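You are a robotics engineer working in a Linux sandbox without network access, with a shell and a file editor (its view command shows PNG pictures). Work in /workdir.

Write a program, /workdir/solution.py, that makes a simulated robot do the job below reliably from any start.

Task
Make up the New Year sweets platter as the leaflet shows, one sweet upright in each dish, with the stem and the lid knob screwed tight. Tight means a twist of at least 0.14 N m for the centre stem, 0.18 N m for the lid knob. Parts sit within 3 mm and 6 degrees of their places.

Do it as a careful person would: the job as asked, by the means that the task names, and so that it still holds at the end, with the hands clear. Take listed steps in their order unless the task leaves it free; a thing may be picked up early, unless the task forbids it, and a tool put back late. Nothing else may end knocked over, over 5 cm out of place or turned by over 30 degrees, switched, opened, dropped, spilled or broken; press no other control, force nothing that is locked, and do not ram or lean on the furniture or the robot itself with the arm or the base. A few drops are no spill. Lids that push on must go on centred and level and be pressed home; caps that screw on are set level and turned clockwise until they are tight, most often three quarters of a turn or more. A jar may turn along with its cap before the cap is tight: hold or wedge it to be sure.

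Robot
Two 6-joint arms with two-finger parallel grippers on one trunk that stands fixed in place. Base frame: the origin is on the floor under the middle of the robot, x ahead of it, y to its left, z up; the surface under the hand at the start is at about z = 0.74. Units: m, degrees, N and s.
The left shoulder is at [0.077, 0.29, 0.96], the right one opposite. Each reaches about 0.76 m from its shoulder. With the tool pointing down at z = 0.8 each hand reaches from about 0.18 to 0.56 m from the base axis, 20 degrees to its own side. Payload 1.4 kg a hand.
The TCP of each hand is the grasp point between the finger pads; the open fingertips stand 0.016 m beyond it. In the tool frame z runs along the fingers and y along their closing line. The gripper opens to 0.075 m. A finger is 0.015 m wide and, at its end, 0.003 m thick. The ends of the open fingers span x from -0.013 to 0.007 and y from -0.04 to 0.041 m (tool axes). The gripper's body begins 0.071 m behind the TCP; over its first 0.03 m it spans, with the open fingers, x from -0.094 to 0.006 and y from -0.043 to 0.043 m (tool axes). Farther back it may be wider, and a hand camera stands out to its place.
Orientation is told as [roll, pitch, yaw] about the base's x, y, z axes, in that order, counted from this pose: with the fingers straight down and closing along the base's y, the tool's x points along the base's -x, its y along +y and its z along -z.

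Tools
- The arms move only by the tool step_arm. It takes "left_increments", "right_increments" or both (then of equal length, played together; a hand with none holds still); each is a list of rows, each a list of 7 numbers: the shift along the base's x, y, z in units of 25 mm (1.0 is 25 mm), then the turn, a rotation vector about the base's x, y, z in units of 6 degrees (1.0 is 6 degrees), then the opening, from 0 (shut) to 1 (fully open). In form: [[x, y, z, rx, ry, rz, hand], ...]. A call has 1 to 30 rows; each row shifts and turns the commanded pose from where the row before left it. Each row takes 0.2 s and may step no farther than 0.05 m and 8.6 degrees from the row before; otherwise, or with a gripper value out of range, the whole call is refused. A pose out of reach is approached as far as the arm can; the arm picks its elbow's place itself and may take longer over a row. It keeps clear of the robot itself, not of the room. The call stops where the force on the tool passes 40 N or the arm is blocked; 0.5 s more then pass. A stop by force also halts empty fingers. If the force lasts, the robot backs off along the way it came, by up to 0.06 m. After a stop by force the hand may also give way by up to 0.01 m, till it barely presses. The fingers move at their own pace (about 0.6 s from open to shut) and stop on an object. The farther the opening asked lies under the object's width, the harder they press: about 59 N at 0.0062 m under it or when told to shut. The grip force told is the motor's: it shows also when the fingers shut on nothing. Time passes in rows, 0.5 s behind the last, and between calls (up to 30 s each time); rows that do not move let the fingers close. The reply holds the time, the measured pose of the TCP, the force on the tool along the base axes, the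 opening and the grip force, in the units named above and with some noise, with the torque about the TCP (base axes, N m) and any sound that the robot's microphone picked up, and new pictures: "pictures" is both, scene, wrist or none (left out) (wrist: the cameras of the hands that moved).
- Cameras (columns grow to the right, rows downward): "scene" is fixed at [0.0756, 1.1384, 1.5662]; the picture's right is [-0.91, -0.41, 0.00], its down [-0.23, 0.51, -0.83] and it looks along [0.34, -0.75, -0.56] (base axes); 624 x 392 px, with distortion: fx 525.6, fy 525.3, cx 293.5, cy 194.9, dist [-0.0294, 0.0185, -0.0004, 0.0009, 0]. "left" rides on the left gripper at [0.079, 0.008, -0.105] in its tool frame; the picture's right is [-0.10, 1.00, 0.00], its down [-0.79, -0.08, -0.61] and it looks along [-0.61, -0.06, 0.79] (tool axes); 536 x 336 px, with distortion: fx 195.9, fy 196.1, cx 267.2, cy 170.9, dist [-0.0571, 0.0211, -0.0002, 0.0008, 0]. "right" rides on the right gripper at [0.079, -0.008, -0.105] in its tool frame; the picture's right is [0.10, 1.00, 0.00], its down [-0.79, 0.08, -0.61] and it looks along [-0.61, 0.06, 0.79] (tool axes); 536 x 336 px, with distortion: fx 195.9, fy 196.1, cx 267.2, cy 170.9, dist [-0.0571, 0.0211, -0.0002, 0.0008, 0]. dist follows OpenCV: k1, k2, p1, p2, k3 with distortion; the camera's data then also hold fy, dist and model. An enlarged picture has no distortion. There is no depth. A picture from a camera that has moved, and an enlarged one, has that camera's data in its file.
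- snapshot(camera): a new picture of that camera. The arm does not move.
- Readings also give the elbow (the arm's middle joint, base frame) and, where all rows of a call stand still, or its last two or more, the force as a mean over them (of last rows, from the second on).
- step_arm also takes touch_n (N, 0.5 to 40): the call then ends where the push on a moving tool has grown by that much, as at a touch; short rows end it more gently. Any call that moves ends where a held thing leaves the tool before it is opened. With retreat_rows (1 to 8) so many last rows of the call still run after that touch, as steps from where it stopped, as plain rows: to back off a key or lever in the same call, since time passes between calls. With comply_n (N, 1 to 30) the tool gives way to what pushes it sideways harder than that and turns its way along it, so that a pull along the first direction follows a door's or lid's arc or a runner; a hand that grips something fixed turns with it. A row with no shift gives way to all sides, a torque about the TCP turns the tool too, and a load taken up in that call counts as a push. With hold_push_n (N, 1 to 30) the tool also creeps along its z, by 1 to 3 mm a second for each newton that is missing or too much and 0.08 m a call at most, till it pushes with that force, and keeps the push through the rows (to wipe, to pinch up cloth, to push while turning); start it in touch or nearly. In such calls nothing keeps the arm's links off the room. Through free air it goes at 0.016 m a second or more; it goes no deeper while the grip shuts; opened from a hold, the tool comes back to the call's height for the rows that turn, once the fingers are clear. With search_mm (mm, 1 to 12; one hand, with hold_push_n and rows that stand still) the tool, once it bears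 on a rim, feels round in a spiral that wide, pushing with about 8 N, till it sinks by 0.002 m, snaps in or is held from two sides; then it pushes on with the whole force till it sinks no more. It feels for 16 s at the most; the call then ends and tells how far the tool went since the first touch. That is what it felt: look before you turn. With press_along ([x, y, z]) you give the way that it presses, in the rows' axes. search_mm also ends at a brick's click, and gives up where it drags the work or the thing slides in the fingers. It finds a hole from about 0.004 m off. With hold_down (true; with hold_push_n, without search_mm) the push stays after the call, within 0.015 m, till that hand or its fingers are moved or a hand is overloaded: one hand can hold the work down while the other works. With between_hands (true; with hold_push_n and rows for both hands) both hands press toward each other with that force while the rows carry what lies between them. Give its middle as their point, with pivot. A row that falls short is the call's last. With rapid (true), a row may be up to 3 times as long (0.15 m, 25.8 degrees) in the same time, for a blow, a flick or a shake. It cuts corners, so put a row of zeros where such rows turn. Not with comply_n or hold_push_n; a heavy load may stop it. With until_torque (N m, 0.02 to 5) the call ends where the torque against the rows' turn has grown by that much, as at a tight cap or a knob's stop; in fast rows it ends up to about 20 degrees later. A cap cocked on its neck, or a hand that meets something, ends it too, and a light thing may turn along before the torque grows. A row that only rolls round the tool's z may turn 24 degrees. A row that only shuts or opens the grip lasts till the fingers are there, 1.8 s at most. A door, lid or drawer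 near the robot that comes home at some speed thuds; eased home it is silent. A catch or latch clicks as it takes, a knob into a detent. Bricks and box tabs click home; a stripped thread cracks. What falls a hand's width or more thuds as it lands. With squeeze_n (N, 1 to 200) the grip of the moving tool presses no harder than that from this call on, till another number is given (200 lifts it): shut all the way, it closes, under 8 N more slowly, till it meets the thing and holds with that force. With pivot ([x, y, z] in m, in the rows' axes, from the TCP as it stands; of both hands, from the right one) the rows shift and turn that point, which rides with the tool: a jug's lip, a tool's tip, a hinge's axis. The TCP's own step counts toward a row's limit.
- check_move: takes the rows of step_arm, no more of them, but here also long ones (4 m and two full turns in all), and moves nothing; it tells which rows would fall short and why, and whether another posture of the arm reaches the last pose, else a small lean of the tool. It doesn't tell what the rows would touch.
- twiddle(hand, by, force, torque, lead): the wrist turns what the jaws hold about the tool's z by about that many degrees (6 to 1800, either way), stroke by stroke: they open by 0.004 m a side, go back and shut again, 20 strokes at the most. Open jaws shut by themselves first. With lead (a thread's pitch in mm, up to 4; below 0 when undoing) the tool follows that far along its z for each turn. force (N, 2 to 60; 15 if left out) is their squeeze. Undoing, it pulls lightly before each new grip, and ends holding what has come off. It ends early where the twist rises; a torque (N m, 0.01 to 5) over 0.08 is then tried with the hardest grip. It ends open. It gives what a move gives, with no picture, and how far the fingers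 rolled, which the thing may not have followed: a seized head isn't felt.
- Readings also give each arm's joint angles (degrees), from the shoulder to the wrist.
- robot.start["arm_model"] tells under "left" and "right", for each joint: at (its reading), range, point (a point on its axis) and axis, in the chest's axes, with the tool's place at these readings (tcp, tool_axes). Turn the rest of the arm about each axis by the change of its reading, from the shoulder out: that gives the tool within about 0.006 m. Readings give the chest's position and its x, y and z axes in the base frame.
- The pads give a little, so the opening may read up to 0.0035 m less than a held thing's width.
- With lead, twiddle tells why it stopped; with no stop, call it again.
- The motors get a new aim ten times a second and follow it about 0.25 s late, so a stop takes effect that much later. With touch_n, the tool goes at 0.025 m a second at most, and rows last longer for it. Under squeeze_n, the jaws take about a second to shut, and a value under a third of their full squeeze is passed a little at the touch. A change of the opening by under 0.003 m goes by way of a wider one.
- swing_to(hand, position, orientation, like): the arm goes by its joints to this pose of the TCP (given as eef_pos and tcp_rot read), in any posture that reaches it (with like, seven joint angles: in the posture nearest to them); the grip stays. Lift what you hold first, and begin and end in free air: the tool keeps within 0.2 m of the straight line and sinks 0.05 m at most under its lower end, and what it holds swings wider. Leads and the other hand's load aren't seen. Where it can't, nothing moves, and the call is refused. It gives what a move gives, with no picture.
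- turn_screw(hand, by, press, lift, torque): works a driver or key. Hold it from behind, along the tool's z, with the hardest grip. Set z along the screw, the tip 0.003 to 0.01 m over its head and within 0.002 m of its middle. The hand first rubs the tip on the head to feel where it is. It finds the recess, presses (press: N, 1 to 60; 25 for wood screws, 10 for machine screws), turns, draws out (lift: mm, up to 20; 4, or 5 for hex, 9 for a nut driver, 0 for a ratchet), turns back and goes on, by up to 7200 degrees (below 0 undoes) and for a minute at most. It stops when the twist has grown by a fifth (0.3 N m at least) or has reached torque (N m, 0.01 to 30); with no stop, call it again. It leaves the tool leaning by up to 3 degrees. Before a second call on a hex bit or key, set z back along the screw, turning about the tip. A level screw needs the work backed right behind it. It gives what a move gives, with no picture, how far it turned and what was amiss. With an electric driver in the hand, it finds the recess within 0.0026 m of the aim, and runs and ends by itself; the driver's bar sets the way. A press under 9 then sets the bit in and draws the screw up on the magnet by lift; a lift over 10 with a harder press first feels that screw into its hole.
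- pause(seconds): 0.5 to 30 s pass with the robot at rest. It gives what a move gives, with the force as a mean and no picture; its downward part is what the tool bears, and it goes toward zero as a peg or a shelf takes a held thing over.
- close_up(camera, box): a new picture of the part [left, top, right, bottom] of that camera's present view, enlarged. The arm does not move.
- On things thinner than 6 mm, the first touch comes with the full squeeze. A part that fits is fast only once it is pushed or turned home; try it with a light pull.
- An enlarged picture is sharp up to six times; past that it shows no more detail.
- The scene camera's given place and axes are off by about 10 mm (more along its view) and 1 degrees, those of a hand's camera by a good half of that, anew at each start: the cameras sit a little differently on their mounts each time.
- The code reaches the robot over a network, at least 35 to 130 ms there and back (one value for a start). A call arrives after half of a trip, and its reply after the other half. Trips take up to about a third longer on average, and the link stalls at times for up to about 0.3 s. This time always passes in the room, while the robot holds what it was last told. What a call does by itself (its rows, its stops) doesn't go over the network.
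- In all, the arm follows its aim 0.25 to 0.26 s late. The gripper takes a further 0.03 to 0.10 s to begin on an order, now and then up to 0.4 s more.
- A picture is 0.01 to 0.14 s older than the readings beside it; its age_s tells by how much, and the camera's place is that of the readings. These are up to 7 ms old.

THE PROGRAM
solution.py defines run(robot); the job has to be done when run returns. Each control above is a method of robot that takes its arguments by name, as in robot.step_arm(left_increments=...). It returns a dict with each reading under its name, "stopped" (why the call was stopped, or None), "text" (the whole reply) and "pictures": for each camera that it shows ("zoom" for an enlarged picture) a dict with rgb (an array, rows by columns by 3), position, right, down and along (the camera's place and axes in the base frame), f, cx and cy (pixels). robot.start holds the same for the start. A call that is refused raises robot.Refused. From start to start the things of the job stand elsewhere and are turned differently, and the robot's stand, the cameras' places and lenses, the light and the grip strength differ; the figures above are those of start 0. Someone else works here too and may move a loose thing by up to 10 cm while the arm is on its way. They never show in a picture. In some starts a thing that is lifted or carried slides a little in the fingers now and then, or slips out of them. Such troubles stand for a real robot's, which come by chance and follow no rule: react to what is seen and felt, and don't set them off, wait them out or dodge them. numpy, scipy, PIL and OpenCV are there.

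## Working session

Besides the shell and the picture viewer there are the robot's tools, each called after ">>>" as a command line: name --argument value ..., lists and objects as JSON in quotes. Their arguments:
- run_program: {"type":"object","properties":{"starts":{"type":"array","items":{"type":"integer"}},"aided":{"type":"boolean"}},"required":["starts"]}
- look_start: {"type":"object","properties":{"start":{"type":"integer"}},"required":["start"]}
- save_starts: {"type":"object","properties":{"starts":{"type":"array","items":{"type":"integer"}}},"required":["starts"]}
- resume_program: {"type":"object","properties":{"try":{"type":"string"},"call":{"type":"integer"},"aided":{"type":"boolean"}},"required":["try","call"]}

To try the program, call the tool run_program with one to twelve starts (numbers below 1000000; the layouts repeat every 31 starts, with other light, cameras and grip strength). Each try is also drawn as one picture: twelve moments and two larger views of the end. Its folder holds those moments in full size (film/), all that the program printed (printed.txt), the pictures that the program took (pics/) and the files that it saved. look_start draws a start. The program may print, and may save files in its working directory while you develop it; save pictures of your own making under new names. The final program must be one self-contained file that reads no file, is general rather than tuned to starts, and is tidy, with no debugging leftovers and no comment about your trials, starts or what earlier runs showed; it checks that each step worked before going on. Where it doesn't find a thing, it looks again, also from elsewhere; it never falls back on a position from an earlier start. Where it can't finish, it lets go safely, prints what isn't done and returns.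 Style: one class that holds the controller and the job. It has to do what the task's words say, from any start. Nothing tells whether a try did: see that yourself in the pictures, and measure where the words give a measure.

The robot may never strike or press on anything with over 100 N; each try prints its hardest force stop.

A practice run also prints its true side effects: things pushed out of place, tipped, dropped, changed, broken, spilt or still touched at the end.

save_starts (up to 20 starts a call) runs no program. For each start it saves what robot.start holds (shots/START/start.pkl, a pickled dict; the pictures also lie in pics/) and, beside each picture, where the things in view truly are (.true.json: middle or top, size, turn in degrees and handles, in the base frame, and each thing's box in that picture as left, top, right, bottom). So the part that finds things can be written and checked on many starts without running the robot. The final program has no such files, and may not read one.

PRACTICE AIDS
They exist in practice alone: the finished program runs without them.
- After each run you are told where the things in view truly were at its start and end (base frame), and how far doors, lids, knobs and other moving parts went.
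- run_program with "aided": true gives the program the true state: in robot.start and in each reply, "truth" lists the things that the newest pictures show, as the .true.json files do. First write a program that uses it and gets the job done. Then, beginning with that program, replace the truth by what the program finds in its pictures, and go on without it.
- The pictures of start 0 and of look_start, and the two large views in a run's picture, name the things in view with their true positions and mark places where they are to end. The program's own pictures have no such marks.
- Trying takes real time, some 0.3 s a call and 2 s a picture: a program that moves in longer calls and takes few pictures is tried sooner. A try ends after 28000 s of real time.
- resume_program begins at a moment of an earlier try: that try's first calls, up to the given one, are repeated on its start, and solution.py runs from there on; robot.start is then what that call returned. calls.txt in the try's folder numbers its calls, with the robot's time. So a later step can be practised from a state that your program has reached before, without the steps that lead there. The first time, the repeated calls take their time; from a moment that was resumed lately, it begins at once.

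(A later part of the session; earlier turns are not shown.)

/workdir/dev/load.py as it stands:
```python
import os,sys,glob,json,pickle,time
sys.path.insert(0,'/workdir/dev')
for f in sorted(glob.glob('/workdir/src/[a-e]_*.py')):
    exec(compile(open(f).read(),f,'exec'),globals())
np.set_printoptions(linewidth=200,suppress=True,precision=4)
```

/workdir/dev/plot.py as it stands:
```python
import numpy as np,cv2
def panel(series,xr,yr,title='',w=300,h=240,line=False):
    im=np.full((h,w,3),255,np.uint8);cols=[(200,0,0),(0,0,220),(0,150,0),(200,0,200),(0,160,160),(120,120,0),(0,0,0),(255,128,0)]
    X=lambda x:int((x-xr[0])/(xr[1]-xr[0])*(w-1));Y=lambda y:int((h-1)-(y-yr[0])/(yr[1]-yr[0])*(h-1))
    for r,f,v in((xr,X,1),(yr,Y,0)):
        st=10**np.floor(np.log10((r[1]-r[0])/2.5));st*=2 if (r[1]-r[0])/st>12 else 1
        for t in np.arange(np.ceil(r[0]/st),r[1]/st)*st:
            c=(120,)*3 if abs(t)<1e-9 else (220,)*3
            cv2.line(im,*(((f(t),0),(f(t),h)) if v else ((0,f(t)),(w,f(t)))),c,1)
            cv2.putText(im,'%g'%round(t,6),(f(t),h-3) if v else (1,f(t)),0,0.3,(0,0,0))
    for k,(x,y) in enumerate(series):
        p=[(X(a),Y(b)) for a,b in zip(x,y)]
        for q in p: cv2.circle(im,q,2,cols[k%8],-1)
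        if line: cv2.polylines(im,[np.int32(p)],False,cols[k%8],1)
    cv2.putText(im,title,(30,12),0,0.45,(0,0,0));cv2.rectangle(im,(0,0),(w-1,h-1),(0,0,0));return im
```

```bash
cd /workdir; cat runs/020_start0/out.txt runs/020_start12/out.txt | cut -c13-
```

```text
 left j 1 2.17/-0.23/0.000 2.15/-0.04/0.026 2.08/0.01/0.094 1.86/0.00/0.275 1.86/-0.00/0.270 -0.44/0.10/0.406 -0.41/-0.01/0.372 -0.35/-0.12/0.316 -0.21/-0.15/0.164 -0.30/-0.14/0.254
 left j 2 1.87/-1.59/0.000 1.83/-0.00/0.091 1.80/0.49/0.108 1.77/0.92/0.143 1.80/0.10/0.094 -0.07/1.67/0.247 -0.06/0.10/0.140 -0.04/-0.39/0.094 -0.02/-0.80/0.033 -0.05/-0.02/0.114
 left j 3 2.03/-0.87/0.000 2.06/-0.04/-0.008 2.03/0.19/0.003 2.02/0.46/0.017 2.01/-0.08/0.015 -0.22/0.59/0.026 -0.24/-0.17/0.019 -0.21/-0.37/-0.006 -0.23/-0.67/0.012 -0.21/-0.10/0.013
 left j 4 2.24/-0.51/0.000 2.20/0.02/0.046 2.17/0.23/0.020 2.17/0.44/0.067 2.19/0.08/0.094 0.01/0.63/0.122 -0.01/0.09/0.079 -0.01/-0.10/0.050 0.00/-0.35/0.071 -0.01/0.09/0.084
 left j 5 1.97/-0.78/0.000 1.93/-0.10/0.127 1.86/0.10/0.086 1.89/0.40/0.211 1.88/-0.06/0.076 -0.17/0.64/0.254 -0.14/-0.03/0.112 -0.06/-0.19/0.127 -0.02/-0.46/0.090 -0.11/-0.14/0.097
 left j 6 2.11/-0.59/0.000 2.06/-0.07/-0.201 2.06/0.17/-0.176 2.02/0.35/0.091 2.05/-0.03/-0.141 0.21/0.82/0.003 0.25/-0.06/-0.307 0.25/-0.27/-0.292 0.29/-0.43/-0.645 0.25/-0.05/-0.405
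 right j 1 2.04/-0.36/0.000 1.96/-0.07/0.090 1.94/0.07/0.114 1.79/0.10/0.253 1.83/0.04/0.210 -0.14/0.44/0.337 -0.06/0.12/0.243 0.04/0.01/0.140 0.17/-0.08/0.021 0.11/-0.06/0.073
 right j 2 1.86/-1.61/0.000 1.77/-0.05/0.081 1.74/0.46/0.095 1.71/0.90/0.123 1.78/0.11/0.075 -0.13/1.62/0.085 -0.07/0.03/0.023 -0.02/-0.40/0.001 0.06/-0.81/-0.012 -0.01/-0.02/0.040
 right j 3 2.10/-0.80/0.000 2.11/-0.01/0.022 2.07/0.23/0.008 2.08/0.51/0.027 2.06/-0.05/0.016 -0.60/0.19/-0.057 -0.59/-0.03/-0.053 -0.59/-0.29/-0.076 -0.58/-0.56/-0.067 -0.60/-0.10/-0.049
 right j 4 2.11/-0.66/0.000 2.09/0.03/0.033 2.08/0.29/0.021 1.98/0.39/0.078 1.97/0.03/0.064 -0.69/0.15/-0.006 -0.68/-0.06/-0.008 -0.66/-0.27/-0.040 -0.65/-0.51/-0.020 -0.69/-0.08/-0.019
 right j 5 2.07/-0.68/0.000 2.01/-0.07/0.107 1.92/0.09/0.133 1.92/0.38/0.221 1.98/-0.02/0.129 -0.20/0.55/0.222 -0.11/-0.01/0.108 -0.11/-0.30/0.082 0.00/-0.41/0.113 -0.06/-0.12/0.151
 right j 6 2.08/-0.62/0.000 2.03/-0.05/-0.036 2.03/0.22/-0.010 1.98/0.38/0.064 2.02/0.04/-0.030 0.03/0.72/-0.085 0.02/0.00/-0.079 0.02/-0.18/-0.064 0.09/-0.32/0.266 0.03/-0.04/0.098
 end; cpu 7
 left j 1 1.93/-0.47/0.000 1.82/-0.11/0.118 1.71/0.00/0.217 1.62/0.15/0.310 1.69/0.07/0.247 -0.48/0.26/0.310 -0.45/0.02/0.277 -0.34/-0.01/0.163 -0.18/-0.06/0.003 -0.22/-0.03/0.042
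 left j 2 2.01/-1.45/0.000 1.93/-0.03/0.070 1.89/0.45/0.102 1.89/0.95/0.103 1.90/0.09/0.078 -0.23/1.39/0.064 -0.18/0.10/0.001 -0.15/-0.37/-0.030 -0.13/-0.79/-0.057 -0.16/0.04/-0.004
 left j 3 2.08/-0.82/0.000 2.08/-0.21/0.015 2.03/0.01/0.016 2.00/0.34/0.025 2.00/-0.21/0.023 0.19/0.88/-0.027 0.21/-0.08/-0.045 0.20/-0.37/-0.064 0.23/-0.62/-0.061 0.24/-0.07/-0.051
 left j 4 2.25/-0.51/0.000 2.22/0.11/0.025 2.21/0.32/0.011 2.05/0.37/0.021 2.04/0.04/-0.008 -0.09/0.66/-0.038 -0.06/0.14/-0.043 -0.03/-0.12/-0.063 -0.05/-0.37/-0.067 -0.07/0.06/-0.042
 left j 5 2.00/-0.75/0.000 1.90/-0.14/0.118 1.93/0.22/0.263 1.82/0.34/0.237 1.89/0.05/0.172 -0.20/0.65/0.247 -0.13/0.03/0.125 -0.03/-0.15/0.072 -0.03/-0.48/-0.008 -0.09/-0.10/0.091
 left j 6 2.12/-0.58/0.000 2.06/0.04/0.089 2.06/0.25/0.108 2.01/0.41/0.088 2.04/0.11/0.158 -0.01/0.75/0.313 0.04/0.13/0.279 0.04/-0.15/0.277 0.10/-0.31/0.223 0.07/0.03/0.204
 right j 1 2.05/-0.35/0.000 1.99/-0.04/0.071 1.81/-0.01/0.239 1.72/0.17/0.329 1.72/0.03/0.322 -0.47/0.24/0.462 -0.44/0.05/0.428 -0.37/-0.02/0.373 -0.22/-0.08/0.219 -0.25/0.02/0.256
 right j 2 2.03/-1.44/0.000 1.87/-0.14/0.096 1.85/0.36/0.144 1.82/0.80/0.127 1.85/0.00/0.087 0.04/1.60/0.297 0.07/0.06/0.193 0.09/-0.40/0.150 0.14/-0.85/0.133 0.09/-0.05/0.183
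 right j 3 2.23/-0.67/0.000 2.26/0.02/0.010 2.25/0.29/-0.012 2.20/0.50/0.019 2.17/-0.05/0.022 0.20/0.89/0.033 0.14/-0.03/0.047 0.16/-0.21/0.014 0.26/-0.39/0.036 0.27/0.07/0.043
 right j 4 1.86/-0.90/0.000 1.80/-0.10/0.044 1.78/0.18/0.024 1.56/0.22/0.028 1.56/-0.03/-0.002 -0.11/1.03/0.022 -0.23/-0.12/0.021 -0.23/-0.26/0.036 -0.20/-0.45/0.021 -0.23/-0.04/0.039
 right j 5 2.07/-0.68/0.000 1.96/-0.09/0.109 1.99/0.25/0.169 1.89/0.38/0.148 1.95/0.09/0.102 -0.21/0.65/0.300 -0.13/0.08/0.153 -0.03/-0.11/0.102 -0.03/-0.43/-0.008 -0.09/-0.04/0.071
 right j 6 2.16/-0.54/0.000 2.12/0.02/0.030 2.07/0.28/-0.340 2.04/0.45/-0.167 2.08/0.11/-0.181 0.13/0.82/0.012 0.17/0.09/-0.309 0.17/-0.12/-0.085 0.23/-0.30/-0.195 0.20/0.04/-0.077
 end; cpu 7
```

```bash
cd /workdir; cat >> tmp/b6.py <<'E'
for j in P:
    X=np.array(P[j]);X=X[(np.abs(X[:,0])>1)&(np.abs(X[:,1])<1.2)];s=np.sign(X[:,0])
    M=np.c_[np.ones(len(X)),X[:,2]-X[:,2].mean(),s,s*(X[:,2]-X[:,2].mean())];c=np.linalg.lstsq(M,X[:,1],rcond=None)[0]
    print(j+1,len(X),'tau',X[:,2].mean().round(2),X[:,2].std().round(2),'err = const, tau, s, s*tau',np.round(c,3).tolist(),'sd',(X[:,1]-M@c).std().round(3))
E
python3 tmp/b6.py 019_start{0,2,4,5,8,12}; cat dev/mock.py
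```

```text
2 673 tau 9.38 2.58 err = const, tau, s, s*tau [-0.102, 0.009, -0.13, 0.038] sd 0.277
4 598 tau 0.38 0.21 err = const, tau, s, s*tau [-0.091, 0.178, 0.094, 0.244] sd 0.425
"""Planner-level mock: ideal arms, true perception."""
import sys;sys.path.insert(0,'/workdir/dev')
from load import *
import load
from scipy.spatial.transform import Rotation as Rot
exec(open('/workdir/dev/spy.py').read(),vars(load));from load import *
def layout(st):
    tr=json.load(open(glob.glob(f'/workdir/shots/{st}/pics/*scene.true.json')[0]))['things']
    for f in glob.glob(f'/workdir/shots/{st}/pics/*t.true.json')+glob.glob(f'/workdir/shots/{st+31}/pics/*.true.json'):
        tr+=[t for t in json.load(open(f))['things'] if not any(u['name']==t['name'] and np.allclose(u['centre'],t['centre'],atol=.01) for u in tr)]
    return [(KIND[t['name']][0],standing(t['centre'][:2],(t['yaw']+KIND[t['name']][1])*DEG)) for t in tr if t['name'] in KIND]
class Robot:
    class Refused(Exception): pass
    def __init__(s,st):
        s.start=pickle.load(open(f'/workdir/shots/{st}/start.pkl','rb'));s.T={h:read_pose(s.start,h) for h in SIDES};s.w={h:.075 for h in SIDES};s.t=0;s.turn=0;s.q={h:joints_at(h,s.T[h]) for h in SIDES}
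    def reply(s,stop=None):
        r=dict(s.start,time=round(s.t,1),stopped=stop,text='')
        for h in SIDES:
            q=s.q[h];T=forward(h,q)
            r[h+'_eef_pos']=T[:3,3].round(4);r[h+'_tcp_rot']=Rot.from_matrix(T[:3,:3]@DOWN).as_euler('xyz',degrees=True).round(1);r[h+'_joint angles']=np.insert(q/DEG,2,0).round(1);r[h+'_grip_width']=s.w[h];r[h+'_ft_torque']=[0,0,.5]
        return r
    def step_arm(s,**k):
        stop=None
        for h in SIDES:
            assert len(k.get(h+'_increments',[0]))in range(1,31)
            for row in k.get(h+'_increments',[]):
                assert np.linalg.norm(row[:3])<=2 and np.linalg.norm(row[3:6])<=8.6/6 and 0<=row[6]<=1,row
                s.T[h]=moved(s.T[h],np.r_[np.array(row[:3])*.025,np.array(row[3:6])*6*DEG]);s.t+=.2
                a=DEV.job.arms[h];c=joints_at(h,s.T[h]);c=c+SAG-pushing(h,c,UP*(KINDS[a.thing.kind].weight if a.thing else 0));l=friction_lag(h,c);s.q[h]=np.clip(s.q[h],c-l,c+l)
                s.w[h]=row[6]*.075 or (SCREW_GRASPS[s.screw].width if s.screw else a.move.grasp.width if a.move else 0)
        if 'until_torque' in k:
            s.turn+=1;stop='torque' if s.turn>3 else None
        json.dumps(k);s.t+=.6;return s.reply(stop)
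    screw=None
    def swing_to(s,hand,position,orientation,like):
        s.T[hand]=pose(position,Rot.from_euler('xyz',orientation,degrees=True).as_matrix()@DOWN);s.t+=.9;return s.reply()
LEAF={0:-.015,3:-.01,12:-.015,17:.015,11:.015}
def main(st,verbose):
    L=layout(st);r=Robot(st);DEV.spy=Spy(r);DEV.out=sys.stdout if verbose else open(f'/workdir/tmp/mock{st}.txt','w');ev=[]
    class J(Job):
        def look(s,arm,around=None): return SimpleNamespace(arm=arm,tool=s.tool(arm))
        def check_fingers(s,arm): pass
        def leaflet_in(s,views): return standing(s.platter.T[:2,3]+[.155,LEAF.get(st,0)])
        def refresh(s,view,reach=0): return {t.number for t in s.things}
        def measure(s,view,thing,T,*a): return SimpleNamespace(T=T)
        def check_hold(s,arm): pass
        def recognise(s,view,thing): thing.lost=False;return True
        def make_out(s,views):
            for k,T in L:
                t=next(t for t in s.things if t.kind==k and t.lost);t.T,t.lost=T,False
            for t in s.things:
                if t.lost: ev.append('MISSING '+t.kind)
            s.things=[t for t in s.things if not t.lost]
        def advance(s,kind): return True if not any(t.kind==kind for t in s.things) else Job.advance(s,kind)
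        def carry(s,m): ev.append(f'{m.thing.kind[:2]}{m.arm.side[0].upper()}{"" if m.seat else "*"}{m.strain:.1f}');Job.carry(s,m)
        def hook(s,t): ev.append('HOOK');Job.hook(s,t)
        def drag(s,g): ev.append(f'drag{s.platter.T[:2,3].round(2)}{g[:2,3].round(2)}');Job.drag(s,g)
        def screw_down(s,t): r.screw=t.kind;r.turn=0;Job.screw_down(s,t);r.screw=None
    DEV.max_time=1e9
    t0=time.time();DEV.job=J(DEV.spy);DEV.job.work();print(st,' '.join(ev),'| calls',DEV.spy.n,'sim',round(r.t),'cpu',round(time.time()-t0),flush=True)
if __name__=='__main__':
    for st in [a for a in sys.argv[1:] if a!='v']: main(int(st),'v' in sys.argv)
```

```bash
cd /workdir; ls; wc -l src/*.py dev/*.py
```

```text
dev
old
pics
runs
shots
solution.py
src
start0
tmp
   266 src/a_geometry.py
   188 src/b_shapes.py
   200 src/c_vision.py
    93 src/d_plan.py
   858 src/e_job.py
     6 dev/build.py
    30 dev/cal.py
     8 dev/ed.py
    16 dev/exp1.py
    20 dev/exp10.py
    49 dev/exp2.py
    16 dev/exp3.py
    28 dev/exp4.py
    50 dev/exp5.py
    61 dev/exp6.py
    83 dev/exp7.py
    22 dev/exp8.py
    26 dev/exp9.py
    40 dev/harness.py
    55 dev/kin.py
    24 dev/lib.py
     5 dev/load.py
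     6 dev/mkexp.py
     9 dev/mkshort.py
    62 dev/mock.py
    31 dev/mock0.py
     9 dev/mont.py
   133 dev/motion0.py
    15 dev/plot.py
    44 dev/replay.py
     5 dev/resume.py
    19 dev/resurvey.py
    30 dev/shapefit.py
     5 dev/short.py
   117 dev/spy.py
    19 dev/vis.py
    77 dev/vis0.py
  2725 total
```

```bash
cd /workdir; sed -n 1,440p src/e_job.py
```

```text
# ---------------------------------------------------------------- the job

ORDER = ("stem", "cream", "green", "jelly", "ingot", "lid", "knob")
TWISTS = dict(stem=0.40, knob=0.44)  # as read, which includes some 0.15 N m of the wrist's friction
HOVER, STROKE = 0.05, 50 * DEG
ASIDES = (0, 1.2, -1.2, 2.4, -2.4, 0.6, -0.6, 1.8, -1.8, 3.6, -3.6)
PLATTER_HANDY = np.array([0.41, 0.03])
TCP, PAD = np.zeros(3), np.array([0, 0, 0.012])
# For the left hand: x, y, height over the table, yaw, tilt. The right hand mirrors them.
PARKING = (0.25, 0.335, 0.22, 10, 10)
LOOKOUTS = [(0.30, 0.14, 0.23, -10, 10), (0.42, 0.08, 0.16, -75, 10), (0.44, 0.12, 0.16, 20, 25),
            (0.45, 0.22, 0.18, -30, 40), (0.48, 0.33, 0.20, 15, 35), (0.34, 0.34, 0.20, 55, 15),
            (0.46, 0.30, 0.15, -70, 0), (0.30, 0.30, 0.16, -15, -5)]
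LEAST_MATCH = dict(platter=0.4, cream=0.5, green=0.5, jelly=0.5, ingot=0.35, stem=0.35, lid=0.35, knob=0.35)


class Job:
    """Raises RuntimeError for a mishap that another try may mend, LookupError where none can."""

    def __init__(self, robot):
        self.robot, self.arms, self.seats = robot, {}, seats()
        for side in SIDES:
            T, picture = read_pose(robot.start, side), robot.start["pictures"][side]
            self.arms[side] = SimpleNamespace(
                side=side, aim=T, q=read_joints(robot.start, side), play=np.zeros(6),
                opening=0.075, width=0.075, twist=0.0, thing=None, held=None, move=None, parked=False,
                errors=ERROR_MEANS.copy(), expected=ERROR_MEANS.copy(), doubt=np.diag(ERROR_SPREADS ** 2),
                mount=inverse(T) @ camera_pose(picture), lens=lens_of(picture))
        self.things = [SimpleNamespace(number=number, kind=kind, T=None, lost=True, seated=None, done=False,
                                       tight=False, tried=[], misfits=0)
                       for number, kind in enumerate(k for k in KINDS for _ in range(KINDS[k].count))]
        self.platter, self.table, self.room = self.things[0], None, np.full(MAP_SIZE, TABLE, np.float32)
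        self.note(robot.start)

    # ------------------------------------------------------------ moving an arm

    def note(self, reply):
        for side, arm in self.arms.items():
            q = read_joints(reply, side)
            arm.play = np.clip(arm.play - (q - arm.q), -PLAY, PLAY)
            arm.q, arm.width, arm.twist = q, reply[side + "_grip_width"], reply[side + "_ft_torque"][2]

    def bent(self, arm, q):
        """What the gears make of these joint readings, coming from the present ones."""
        return q + np.clip(arm.play - (q - arm.q), -PLAY, PLAY) + GIVE * gravity_torques(arm.side, q)

    def tool(self, arm, q=None):
        return true_tool(arm.side, self.bent(arm, arm.q if q is None else q), arm.errors)

    def order_for(self, arm, q):
        """The pose to command so that the arm, with its sag and its load, is drawn toward these joint angles."""
        load = KINDS[arm.thing.kind].weight if arm.thing else 0
        return on_grid(forward(arm.side, q - SAG + pushing(arm.side, q, load * UP)))

    def ease(self, arm):
        """Commands the pose that the arm has, when the commanded pose isn't known."""
        arm.aim = self.order_for(arm, arm.q)
        try:
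            self.note(self.robot.swing_to(hand=arm.side, position=arm.aim[:3, 3].tolist(),
                                          orientation=angles_of(arm.aim).tolist(),
                                          like=np.insert(arm.q / DEG, 2, 0).tolist()))
        except self.robot.Refused:
            arm.aim = forward(arm.side, arm.q)

    def send(self, arm, aims, may_stop=False, **options):
        """Gives the arm these joint aims in turn. Tells why it stopped, if it may and did."""
        rows = []
        for q in aims:
            start, step = arm.aim, step_between(arm.aim, self.order_for(arm, q))
            parts = int(max(np.linalg.norm(step[:3]) / 0.049, np.linalg.norm(step[3:]) / (8.5 * DEG))) + 1
            for k in range(parts):
                before, arm.aim = arm.aim, on_grid(moved(start, step * (k + 1) / parts))
                row = step_between(before, arm.aim) / np.repeat([0.025, 6 * DEG], 3)
                rows.append([*row.tolist(), float(arm.opening / 0.075)])
        fell_short = False
        for k in range(0, len(rows), 30):
            reply = self.robot.step_arm(**{arm.side + "_increments": rows[k:k + 30]}, **options)
            self.note(reply)
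            fell_short |= "out of reach" in reply["text"]
            if reply["stopped"]:
                self.ease(arm)
                if may_stop:
                    return reply["stopped"]
                raise RuntimeError(reply["stopped"])
        if fell_short:
            self.ease(arm)

    def leading(self, arm, path):
        """Aims that lead the joints along a path by as much as their friction holds them back."""
        return [q + friction_lag(arm.side, q) * np.clip((q - before) * len(path) / (0.25 * DEG), -1, 1)
                for before, q in zip([arm.q, *path], path)]

    def follow(self, arm, path):
        """Takes the joints along a path."""
        aims, steps, play = self.leading(arm, path), np.diff([arm.q, *path], axis=0), arm.play
        self.send(arm, aims + [aims[-1]] * 2 + [path[-1]])
        for step in steps:
            play = np.clip(play - step, -PLAY, PLAY)
        arm.play = np.where(np.abs(steps).sum(0) > 2 * DEG, play, arm.play)

    def shift(self, arm, q):
        """Takes the joints to angles near their present ones."""
        self.follow(arm, np.linspace(arm.q, q, int(np.abs(q - arm.q).max() / (2 * DEG)) + 4)[1:])

    def glide(self, arm, T, pace):
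        start = self.tool(arm)
        step = step_between(start, T)
        count = int(max(np.linalg.norm(step[:3]) / pace, np.linalg.norm(step[3:]) / (6 * DEG))) + 1
        self.follow(arm, [readings_for(arm.side, moved(start, step * (k + 1) / count), arm.errors)
                          for k in range(count)])

    def travel(self, arm, T):
        """Goes to T, as low as the hand and its load can pass over everything, with the other arm out of the way."""
        for other in self.arms.values():
            if other is not arm and not other.parked:
                self.park(other)
        self.cross(arm, T)
        arm.parked = False

    def cross(self, arm, T):
        points = hand_points(max(arm.opening, arm.width))
        if arm.thing:
            points = np.vstack([points, apply(arm.held, body_points(arm.thing.kind))])
        start, ground = self.tool(arm), self.ground(0.02)
        way = sweep(arm.side, start, T)
        level = max(P[2, 3] + 0.02 - clearance(ground, apply(P, points)) for P in way)
        way = [raised(P, max(0, level - P[2, 3])) for P in way]
        up, down = (np.arange(0.015, P[2, 3] - Q[2, 3], 0.02) for P, Q in ((way[0], start), (way[-1], T)))
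        way = [raised(start, h) for h in up] + way + [raised(T, h) for h in down[::-1]] + [T]
        self.follow(arm, [readings_for(arm.side, P, arm.errors) for P in way])

    def posture(self, arm, x, y, height, yaw, tilt):
        s = SIDES[arm.side]
        return pose([x, s * y, TABLE + height], tool_axes(s * yaw * DEG, tilt * DEG))

    def park(self, arm):
        self.cross(arm, self.posture(arm, *PARKING))
        arm.parked = True

    def grip(self, arm, opening, squeeze=None):
        self.send(arm, [arm.q])
        arm.opening, options = opening, {"squeeze_n": squeeze} if squeeze else {}
        row = [0.0] * 6 + [float(opening / 0.075)]
        self.note(self.robot.step_arm(**{arm.side + "_increments": [row, row]}, **options))

    # ------------------------------------------------------------ fine moves
    # A joint comes to rest a little off its aim, and sticks when it is to turn by a small angle. So a
    # fine move turns few joints while the rest stand still, and starts from what the readings tell.

    def rates(self, arm, q, point):
        return jacobian(arm.side, q + arm.errors[:6], point - arm.errors[12:15])

    def solved(self, arm, q, point, goal, joints):
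        """q with these joints turned so that a point of the tool comes as near to goal as they can bring it."""
        q = q.copy()
        for _ in range(6):
            here = apply(self.tool(arm, q), point)
            q[joints] += np.linalg.lstsq(self.rates(arm, q, here)[:3, joints], goal - here, rcond=None)[0]
        return np.clip(q, JOINT_LOW + 1.5 * DEG, JOINT_HIGH - 1.5 * DEG)

    def over(self, arm, T, point, height):
        """The joint readings from which a plunge by this height ends in the tool pose T."""
        return self.solved(arm, readings_for(arm.side, T, arm.errors), point, apply(raised(T, height), point),
                           [0, *PLUNGERS])

    def trim(self, arm, point, goal, within, joint, others=PLUNGERS):
        """Turns one joint until the others, turned later, can bring a point of the tool within this of goal."""
        def solution():
            q = self.solved(arm, arm.q, point, goal, [joint, *others])
            return q, (q - arm.q) * np.eye(6)[joint]

        for _ in range(4):
            q, change = solution()
            if np.linalg.norm(apply(self.tool(arm, q), point) - apply(self.tool(arm, q - change), point)) < within:
                return
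            if abs(change[joint]) < 0.6 * DEG:
                self.shift(arm, arm.q - 0.7 * DEG * np.sign(change))
            self.shift(arm, arm.q + solution()[1])

    def align(self, arm, T, point, height, within):
        """Gets ready for a plunge by this height that ends in the tool pose T."""
        q = self.over(arm, T, point, height)
        if (np.abs(q - arm.q) > np.array([0.5, 1.5, 0.7, 1.5, 0.7, 0.5]) * DEG).any():
            self.shift(arm, q)
        self.trim(arm, point, apply(T, point), 0.0025, 0)
        self.trim(arm, point, apply(T, point), within, 4)

    def plunge(self, arm, point, goal):
        """Takes a point of the tool straight down or up to goal, or onto what lies between, by the
        shoulder and the wrist's pitch alone. Tells where the point got to."""
        start, path = apply(self.tool(arm), point), [arm.q]
        for share in np.linspace(0, 1, int(abs(goal[2] - start[2]) / 0.0035) + 3)[1:]:
            place = start + (goal - start) * np.minimum(1, share * np.array([2.5, 2.5, 1]))
            path.append(self.solved(arm, path[-1], point, place, PLUNGERS))
        aims = self.leading(arm, path[1:])
        self.send(arm, aims + aims[-1:])
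        return apply(self.tool(arm), point)

    def lift(self, arm, height):
        self.plunge(arm, TCP, raised(self.tool(arm), height)[:3, 3])

    def descend(self, arm, T):
        """Plunges the open fingers to the pose T; if they end off it, again from a little above."""
        aim = goal = apply(T, PAD)
        for _ in range(3):
            if apply(self.tool(arm), PAD)[2] < goal[2] + 0.007:
                self.plunge(arm, PAD, goal + 0.011 * UP)
            miss = self.plunge(arm, PAD, aim) - goal
            if np.linalg.norm(miss) < 0.002:
                return
            aim = aim - np.clip(miss, -0.003, 0.003)
        if np.linalg.norm(miss) > 0.004:
            raise RuntimeError("the fingers don't get down to their place")

    def rub(self, arm, point, place, sunk):
        """Slides a point of the held thing to place by the wrist, under a light push of the shoulder.
        Tells whether it dropped below the height sunk on the way."""
        here, force = apply(self.tool(arm), point), 0.0
        way = unit((place - here) * [1, 1, 0])
        for _ in range(14):
            left = (place - here) * [1, 1, 0]
            if here[2] < sunk or left @ way < 0.0005 or force > 3:
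                break
            change = self.solved(arm, arm.q, point, here + 0.002 * unit(left), [3, 4]) - arm.q
            lead = friction_lag(arm.side, arm.q) * (SHOULDER + np.clip(change / (0.15 * DEG), -1, 1))
            push = pushing(arm.side, arm.q, -2.7 * UP) + pushing(arm.side, arm.q, force * unit(left)) * (1 - SHOULDER)
            self.send(arm, [arm.q + lead + push + share * change for share in (0.25, 0.5, 0.75, 1)])
            before, here = here, apply(self.tool(arm), point)
            force = max(0, force + 200 * (0.002 - (here - before) @ way))
        return here[2] < sunk

    def wrist_path(self, arm, poses):
        """Joint angles that turn the tool through these poses while the shoulder and the elbow stand still."""
        q, path, joints = arm.q.copy(), [], [0, 3, 4, 5]
        weight = 1 / np.array([0.0003, 0.0003, 0.003, 1.5 * DEG, 1.5 * DEG, DEG])
        for T in poses:
            for _ in range(3):
                now = self.tool(arm, q)
                J = self.rates(arm, q, now[:3, 3])[:, joints]
                q[joints] += np.linalg.lstsq(J * weight[:, None], step_between(now, T) * weight, rcond=None)[0]
            path.append(q.copy())
        return path

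    # ------------------------------------------------------------ seeing

    def resting(self, but=None):
        held = [arm.thing for arm in self.arms.values()]
        return [t for t in self.things if not t.lost and not any(t is h for h in held + [but])]

    def ground(self, margin, but=None):
        return np.maximum(self.room, height_map(self.resting(but), margin))

    def set_camera(self, view):
        view.tool = true_tool(view.arm.side, view.bent, view.arm.errors)
        view.T = view.tool @ moved(view.arm.mount, view.arm.errors[6:12])

    def view_of(self, arm, picture):
        view = SimpleNamespace(
            arm=arm, image=cv2.GaussianBlur(np.float32(picture["rgb"]), (0, 0), 0.6),
            bent=self.bent(arm, joints_at(arm.side, camera_pose(picture) @ inverse(arm.mount))), **lens_of(picture))
        self.set_camera(view)
        view.free = beside_hand(view, view.tool, arm.width)
        return view

    def look(self, arm, around=None):
        """A picture from the arm's camera: the whole of it, or enlarged round these points."""
        if around is None:
            return self.view_of(arm, self.robot.snapshot(camera=arm.side)["pictures"][arm.side])
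        whole = SimpleNamespace(T=self.tool(arm) @ moved(arm.mount, arm.errors[6:12]), **arm.lens)
        pixels = project(whole, around)
        box = np.r_[np.clip(pixels.min(0) - 12, 0, whole.size - 60), np.clip(pixels.max(0) + 12, 60, whole.size)]
        return self.view_of(arm, self.robot.close_up(camera=arm.side, box=box.astype(int).tolist())["pictures"]["zoom"])

    def parts(self, thing):
        dishes = [(t.kind, t.seated) for t in self.things if t.kind in DISHES and t.done]
        return alone(thing.kind) + (dishes if thing is self.platter else [])

    def cover(self, view, but):
        """For each pixel, the height of the top of the other things that lie there."""
        bodies = [apply(t.T, body_points(t.kind)) for t in self.resting(but) if t.kind not in ("platter", "lid")]
        if view.arm.thing and view.arm.thing is not but and view.arm.thing.kind != "lid":
            bodies.append(apply(view.tool @ view.arm.held, body_points(view.arm.thing.kind)))
        cover = np.zeros(view.image.shape[:2], np.float32)
        for points in sorted(bodies, key=lambda p: p[:, 2].max()):
            if ((points - view.T[:3, 3]) @ view.T[:3, 2]).min() > 0.03:
                paint(view, cover, points, float(points[:, 2].max()), 1)
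        return cover

    def measure(self, view, thing, T, spread, reach, turns=(0,)):
        """The fit of a thing within about reach of T, or None if the picture doesn't show it there."""
        parts = self.parts(thing)
        if sample(view.free, project(view, apply(T, body_points(thing.kind)))[None]).mean() < 0.25:
            return None
        cover = self.cover(view, thing)
        best = fit(view, parts, T, spread, 0.003, cover)
        if best.match < 0.92:
            best = max(best, fit_nearby(view, parts, T, turns, reach, spread, cover) or best, key=lambda f: f.match)
        return best if best.match > LEAST_MATCH[thing.kind] and best.shown > 0.25 else None

    def sightings(self, view, reach, farthest):
        """Sightings of the things that stand on the table itself."""
        self.set_camera(view)
        found = []
        for thing in self.resting():
            if thing.T[2, 3] == TABLE and np.linalg.norm(thing.T[:3, 3] - view.T[:3, 3]) < farthest:
                lean = 0.001 if thing.kind in SMALL else 0.02
                turns = [a + b for a in ((0, 120, 240) if thing.kind in DISHES else (0,))
                         for b in ((-10, 0, 10) if KINDS[thing.kind].folds < 24 else (0,))]
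                fitted = self.measure(view, thing, thing.T, [0.006] * 3 + [lean, lean, yaw_spread(thing.kind)],
                                      reach, np.array(turns) * DEG)
                found += [sighting(view, thing, fitted)] if fitted else []
        return found

    def adjust(self, sightings, keep):
        """Solves for the arms' errors and the places of the things on the table that suit these sightings best."""
        slots = {side: np.arange(17) + 17 * k for k, side in enumerate(self.arms)}
        things = {s.thing.number: s.thing for s in sightings}
        slots.update({number: np.arange(3) + 34 + 3 * k for k, number in enumerate(things)})
        for tolerance in (1e4, 300, 30, 12, 12):
            H, b = np.eye(34 + 3 * len(things)) * 10, np.zeros(34 + 3 * len(things))
            for side, arm in self.arms.items():
                H[np.ix_(slots[side], slots[side])] = np.linalg.inv(arm.doubt)
                b[slots[side]] = np.linalg.solve(arm.doubt, arm.expected - arm.errors)
            for s in sightings:
                self.set_camera(s.view)
                arm, seen, axes = s.view.arm, s.view.T @ s.T, np.kron(np.eye(2), s.view.T[:3, :3])
                miss, weight = step_between(seen, s.thing.T), axes @ s.weight @ axes.T
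                weight /= 1 + miss @ weight @ miss / tolerance
                J = np.hstack([sensitivity(arm.side, s.view.bent, arm.errors, arm.mount, s.thing.T[:3, 3]), -np.eye(6)[:, [0, 1, 5]]])
                at = np.r_[slots[arm.side], slots[s.thing.number]]
                H[np.ix_(at, at)] += J.T @ weight @ J
                b[at] += J.T @ weight @ miss
            step = np.linalg.solve(H, b)
            for side, arm in self.arms.items():
                arm.errors = arm.errors + step[slots[side]]
            for number, thing in things.items():
                x, y, yaw = step[slots[number]]
                thing.T = standing(thing.T[:2, 3] + [x, y], heading(thing.T) + yaw * (KINDS[thing.kind].folds < 24))
        for side, arm in self.arms.items() if keep else ():
            arm.expected, arm.doubt = arm.errors, np.linalg.inv(H)[np.ix_(slots[side], slots[side])]
        for thing in self.things:
            thing.T = thing.T if thing.seated is None else self.platter.T @ thing.seated

    def refresh(self, view, reach=0.012):
        """Updates what this picture shows of the things on the table and of the arm's errors. Tells what was seen."""
        view.arm.doubt = view.arm.doubt + np.diag(ERROR_DRIFTS ** 2)
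        found = self.sightings(view, reach, 0.36)
        self.adjust(found, keep=True)
        self.set_camera(view)
        return {s.thing.number for s in found}

    def check_fingers(self, arm):
        """Finds the camera's seat on the hand from the outline of the open fingers."""
        view = self.look(arm, apply(self.tool(arm), np.vstack(finger_lumps(0.075, 2))))
        view.free = np.pad(np.ones(np.subtract(view.free.shape, 4), np.float32), 2)
        fingers = alone("fingers")
        guesses = [pose(view.tool[:3, 3] + d * view.T[:3, 2], view.tool[:3, :3]) for d in (-0.012, 0, 0.012)]
        fitted = max((fit(view, fingers, T, [0.008] * 3 + [0.012] * 3, 0.007) for T in guesses), key=lambda f: f.match)
        if fitted.match > 0.5:
            J = sensitivity(arm.side, view.bent, arm.errors, arm.mount, fitted.T[:3, 3]) * (np.arange(17) // 6 == 1)
            noise = np.linalg.inv(fitted.information + np.eye(6)) + np.diag(np.square([0.0005] * 3 + [0.01] * 3))
            gain = arm.doubt @ J.T @ np.linalg.inv(J @ arm.doubt @ J.T + noise)
            arm.expected = arm.errors = arm.errors + gain @ step_between(fitted.T, view.tool)
            arm.doubt = arm.doubt - gain @ J @ arm.doubt

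    def platter_in(self, view, near, reach):
        """The platter's fit, from a guess that may be well off, also in height."""
        parts = self.parts(self.platter)
        guesses = [moved(near, np.array([0, 0, z, 0, 0, a * DEG])) for z in (-0.02, 0, 0.02) for a in (-15, 0, 15)]
        T, _ = search(view, parts, guesses, reach, 0.003)
        for slack in (0.008, 0.003):
            fitted = fit(view, parts, T, [0.02] * 3 + [0.08, 0.08, 0.2], slack)
            T = fitted.T
        return fitted if fitted.match > 0.5 and fitted.shown > 0.35 else None

    def survey(self):
        """Looks the table over with both hands, which also tells their errors."""
        views = []
        for arm in self.arms.values():
            self.ease(arm)
        for arm in self.arms.values():
            for k, lookout in enumerate(LOOKOUTS):
                self.travel(arm, self.posture(arm, *lookout))
                if k in (0, 5):
                    self.check_fingers(arm)
                views.append(self.look(arm))
        self.make_out(views)
        for thing in self.things:
            self.find(thing)
        feet = np.vstack([apply(t.T, body_points(t.kind)) for t in self.things])
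        self.table = cv2.convexHull(np.float32(feet[:, :2]))
        return True

    def make_out(self, views):
        """Finds the platter in the views, then by its help the rest, and from all of it the arms' errors."""
        found = []
        for view in views:
            self.set_camera(view)
            fits = [self.platter_in(view, pose(place), 0.05) for place in patches(view, "platter")[:1]]
            found += [(view, f) for f in fits if f and abs(heading(f.T)) < 30 * DEG]
        if not found:
            raise LookupError("no platter in sight")
        self.platter.T, self.platter.lost = standing(np.median([f.T[:2, 3] for _, f in found], axis=0)), False
        self.adjust([sighting(view, self.platter, f) for view, f in found], keep=False)
        self.room = leaflet_room(self.leaflet_in(views))
        seen = [(kind, f) for view in views for kind in ORDER for f in candidates(view, kind, self.room)]
        votes = [sum(g.match ** 8 for other, g in seen if other == kind and apart(f.T, g.T) < 0.015
                     and abs(wrapped(heading(f.T) - heading(g.T), 2 * np.pi / KINDS[kind].folds)) < 20 * DEG)
                 + 0.1 * f.match for kind, f in seen]
        for k in np.argsort(votes)[::-1]:
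            kind, f = seen[k]
            missing = [t for t in self.things if t.kind == kind and t.lost]
            if missing and votes[k] > 0.25 and all(apart(f.T, t.T) > 0.02 + 0.5 * (KINDS[kind].radius + KINDS[t.kind].radius)
                                                   for t in self.resting()):
                missing[0].T, missing[0].lost = standing(f.T[:2, 3], heading(f.T)), False
        for reach, keep in ((0.012, False), (0.004, True)):
            self.adjust([s for view in views for s in self.sightings(view, reach, 0.5)], keep)
        self.room = leaflet_room(self.leaflet_in(views))

    def leaflet_in(self, views):
        """The place of the leaflet's foot, which lies behind the platter."""
        guess, information, pull = standing(self.platter.T[:2, 3] + [0.155, 0]), np.eye(2) / 0.01 ** 2, np.zeros(2)
        for view in views:
            self.set_camera(view)
            f = fit(view, alone("leaflet"), guess, [0.01, 0.01] + [1e-4] * 4, 0.015, self.cover(view, None))
            if f.match > 0.4:
                information, pull = information + f.information[:2, :2], pull + f.information[:2, :2] @ (f.T - guess)[:2, 3]
        return standing(guess[:2, 3] + np.linalg.solve(information, pull))

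    def lookouts(self, near):
        """Arms and poses to look from: first round this place, if there is one, then all over the table."""
        arms = list(self.arms.values())
        if near is not None:
            arms.sort(key=lambda arm: apart(near, pose(arm_base(arm.side))) + 0.08 * arm.parked)
            x, y = near[:2, 3] - arm_base(arms[0].side)[:2]
            for back, height, turn in ((0.06, 0.14, 0), (0.03, 0.16, 50), (0.03, 0.16, -50), (0.14, 0.2, 0)):
                swing, out = np.arctan2(y, x), np.clip(np.hypot(x, y) - back, 0.2, 0.5)
                place = arm_base(arms[0].side)[:2] + out * rz(swing)[:2, 0]
                yield arms[0], pose([*place, TABLE + height], tool_axes(swing + turn * DEG, (out - 0.2) * 100 * DEG))
        for arm, lookout in product(arms, LOOKOUTS):
```

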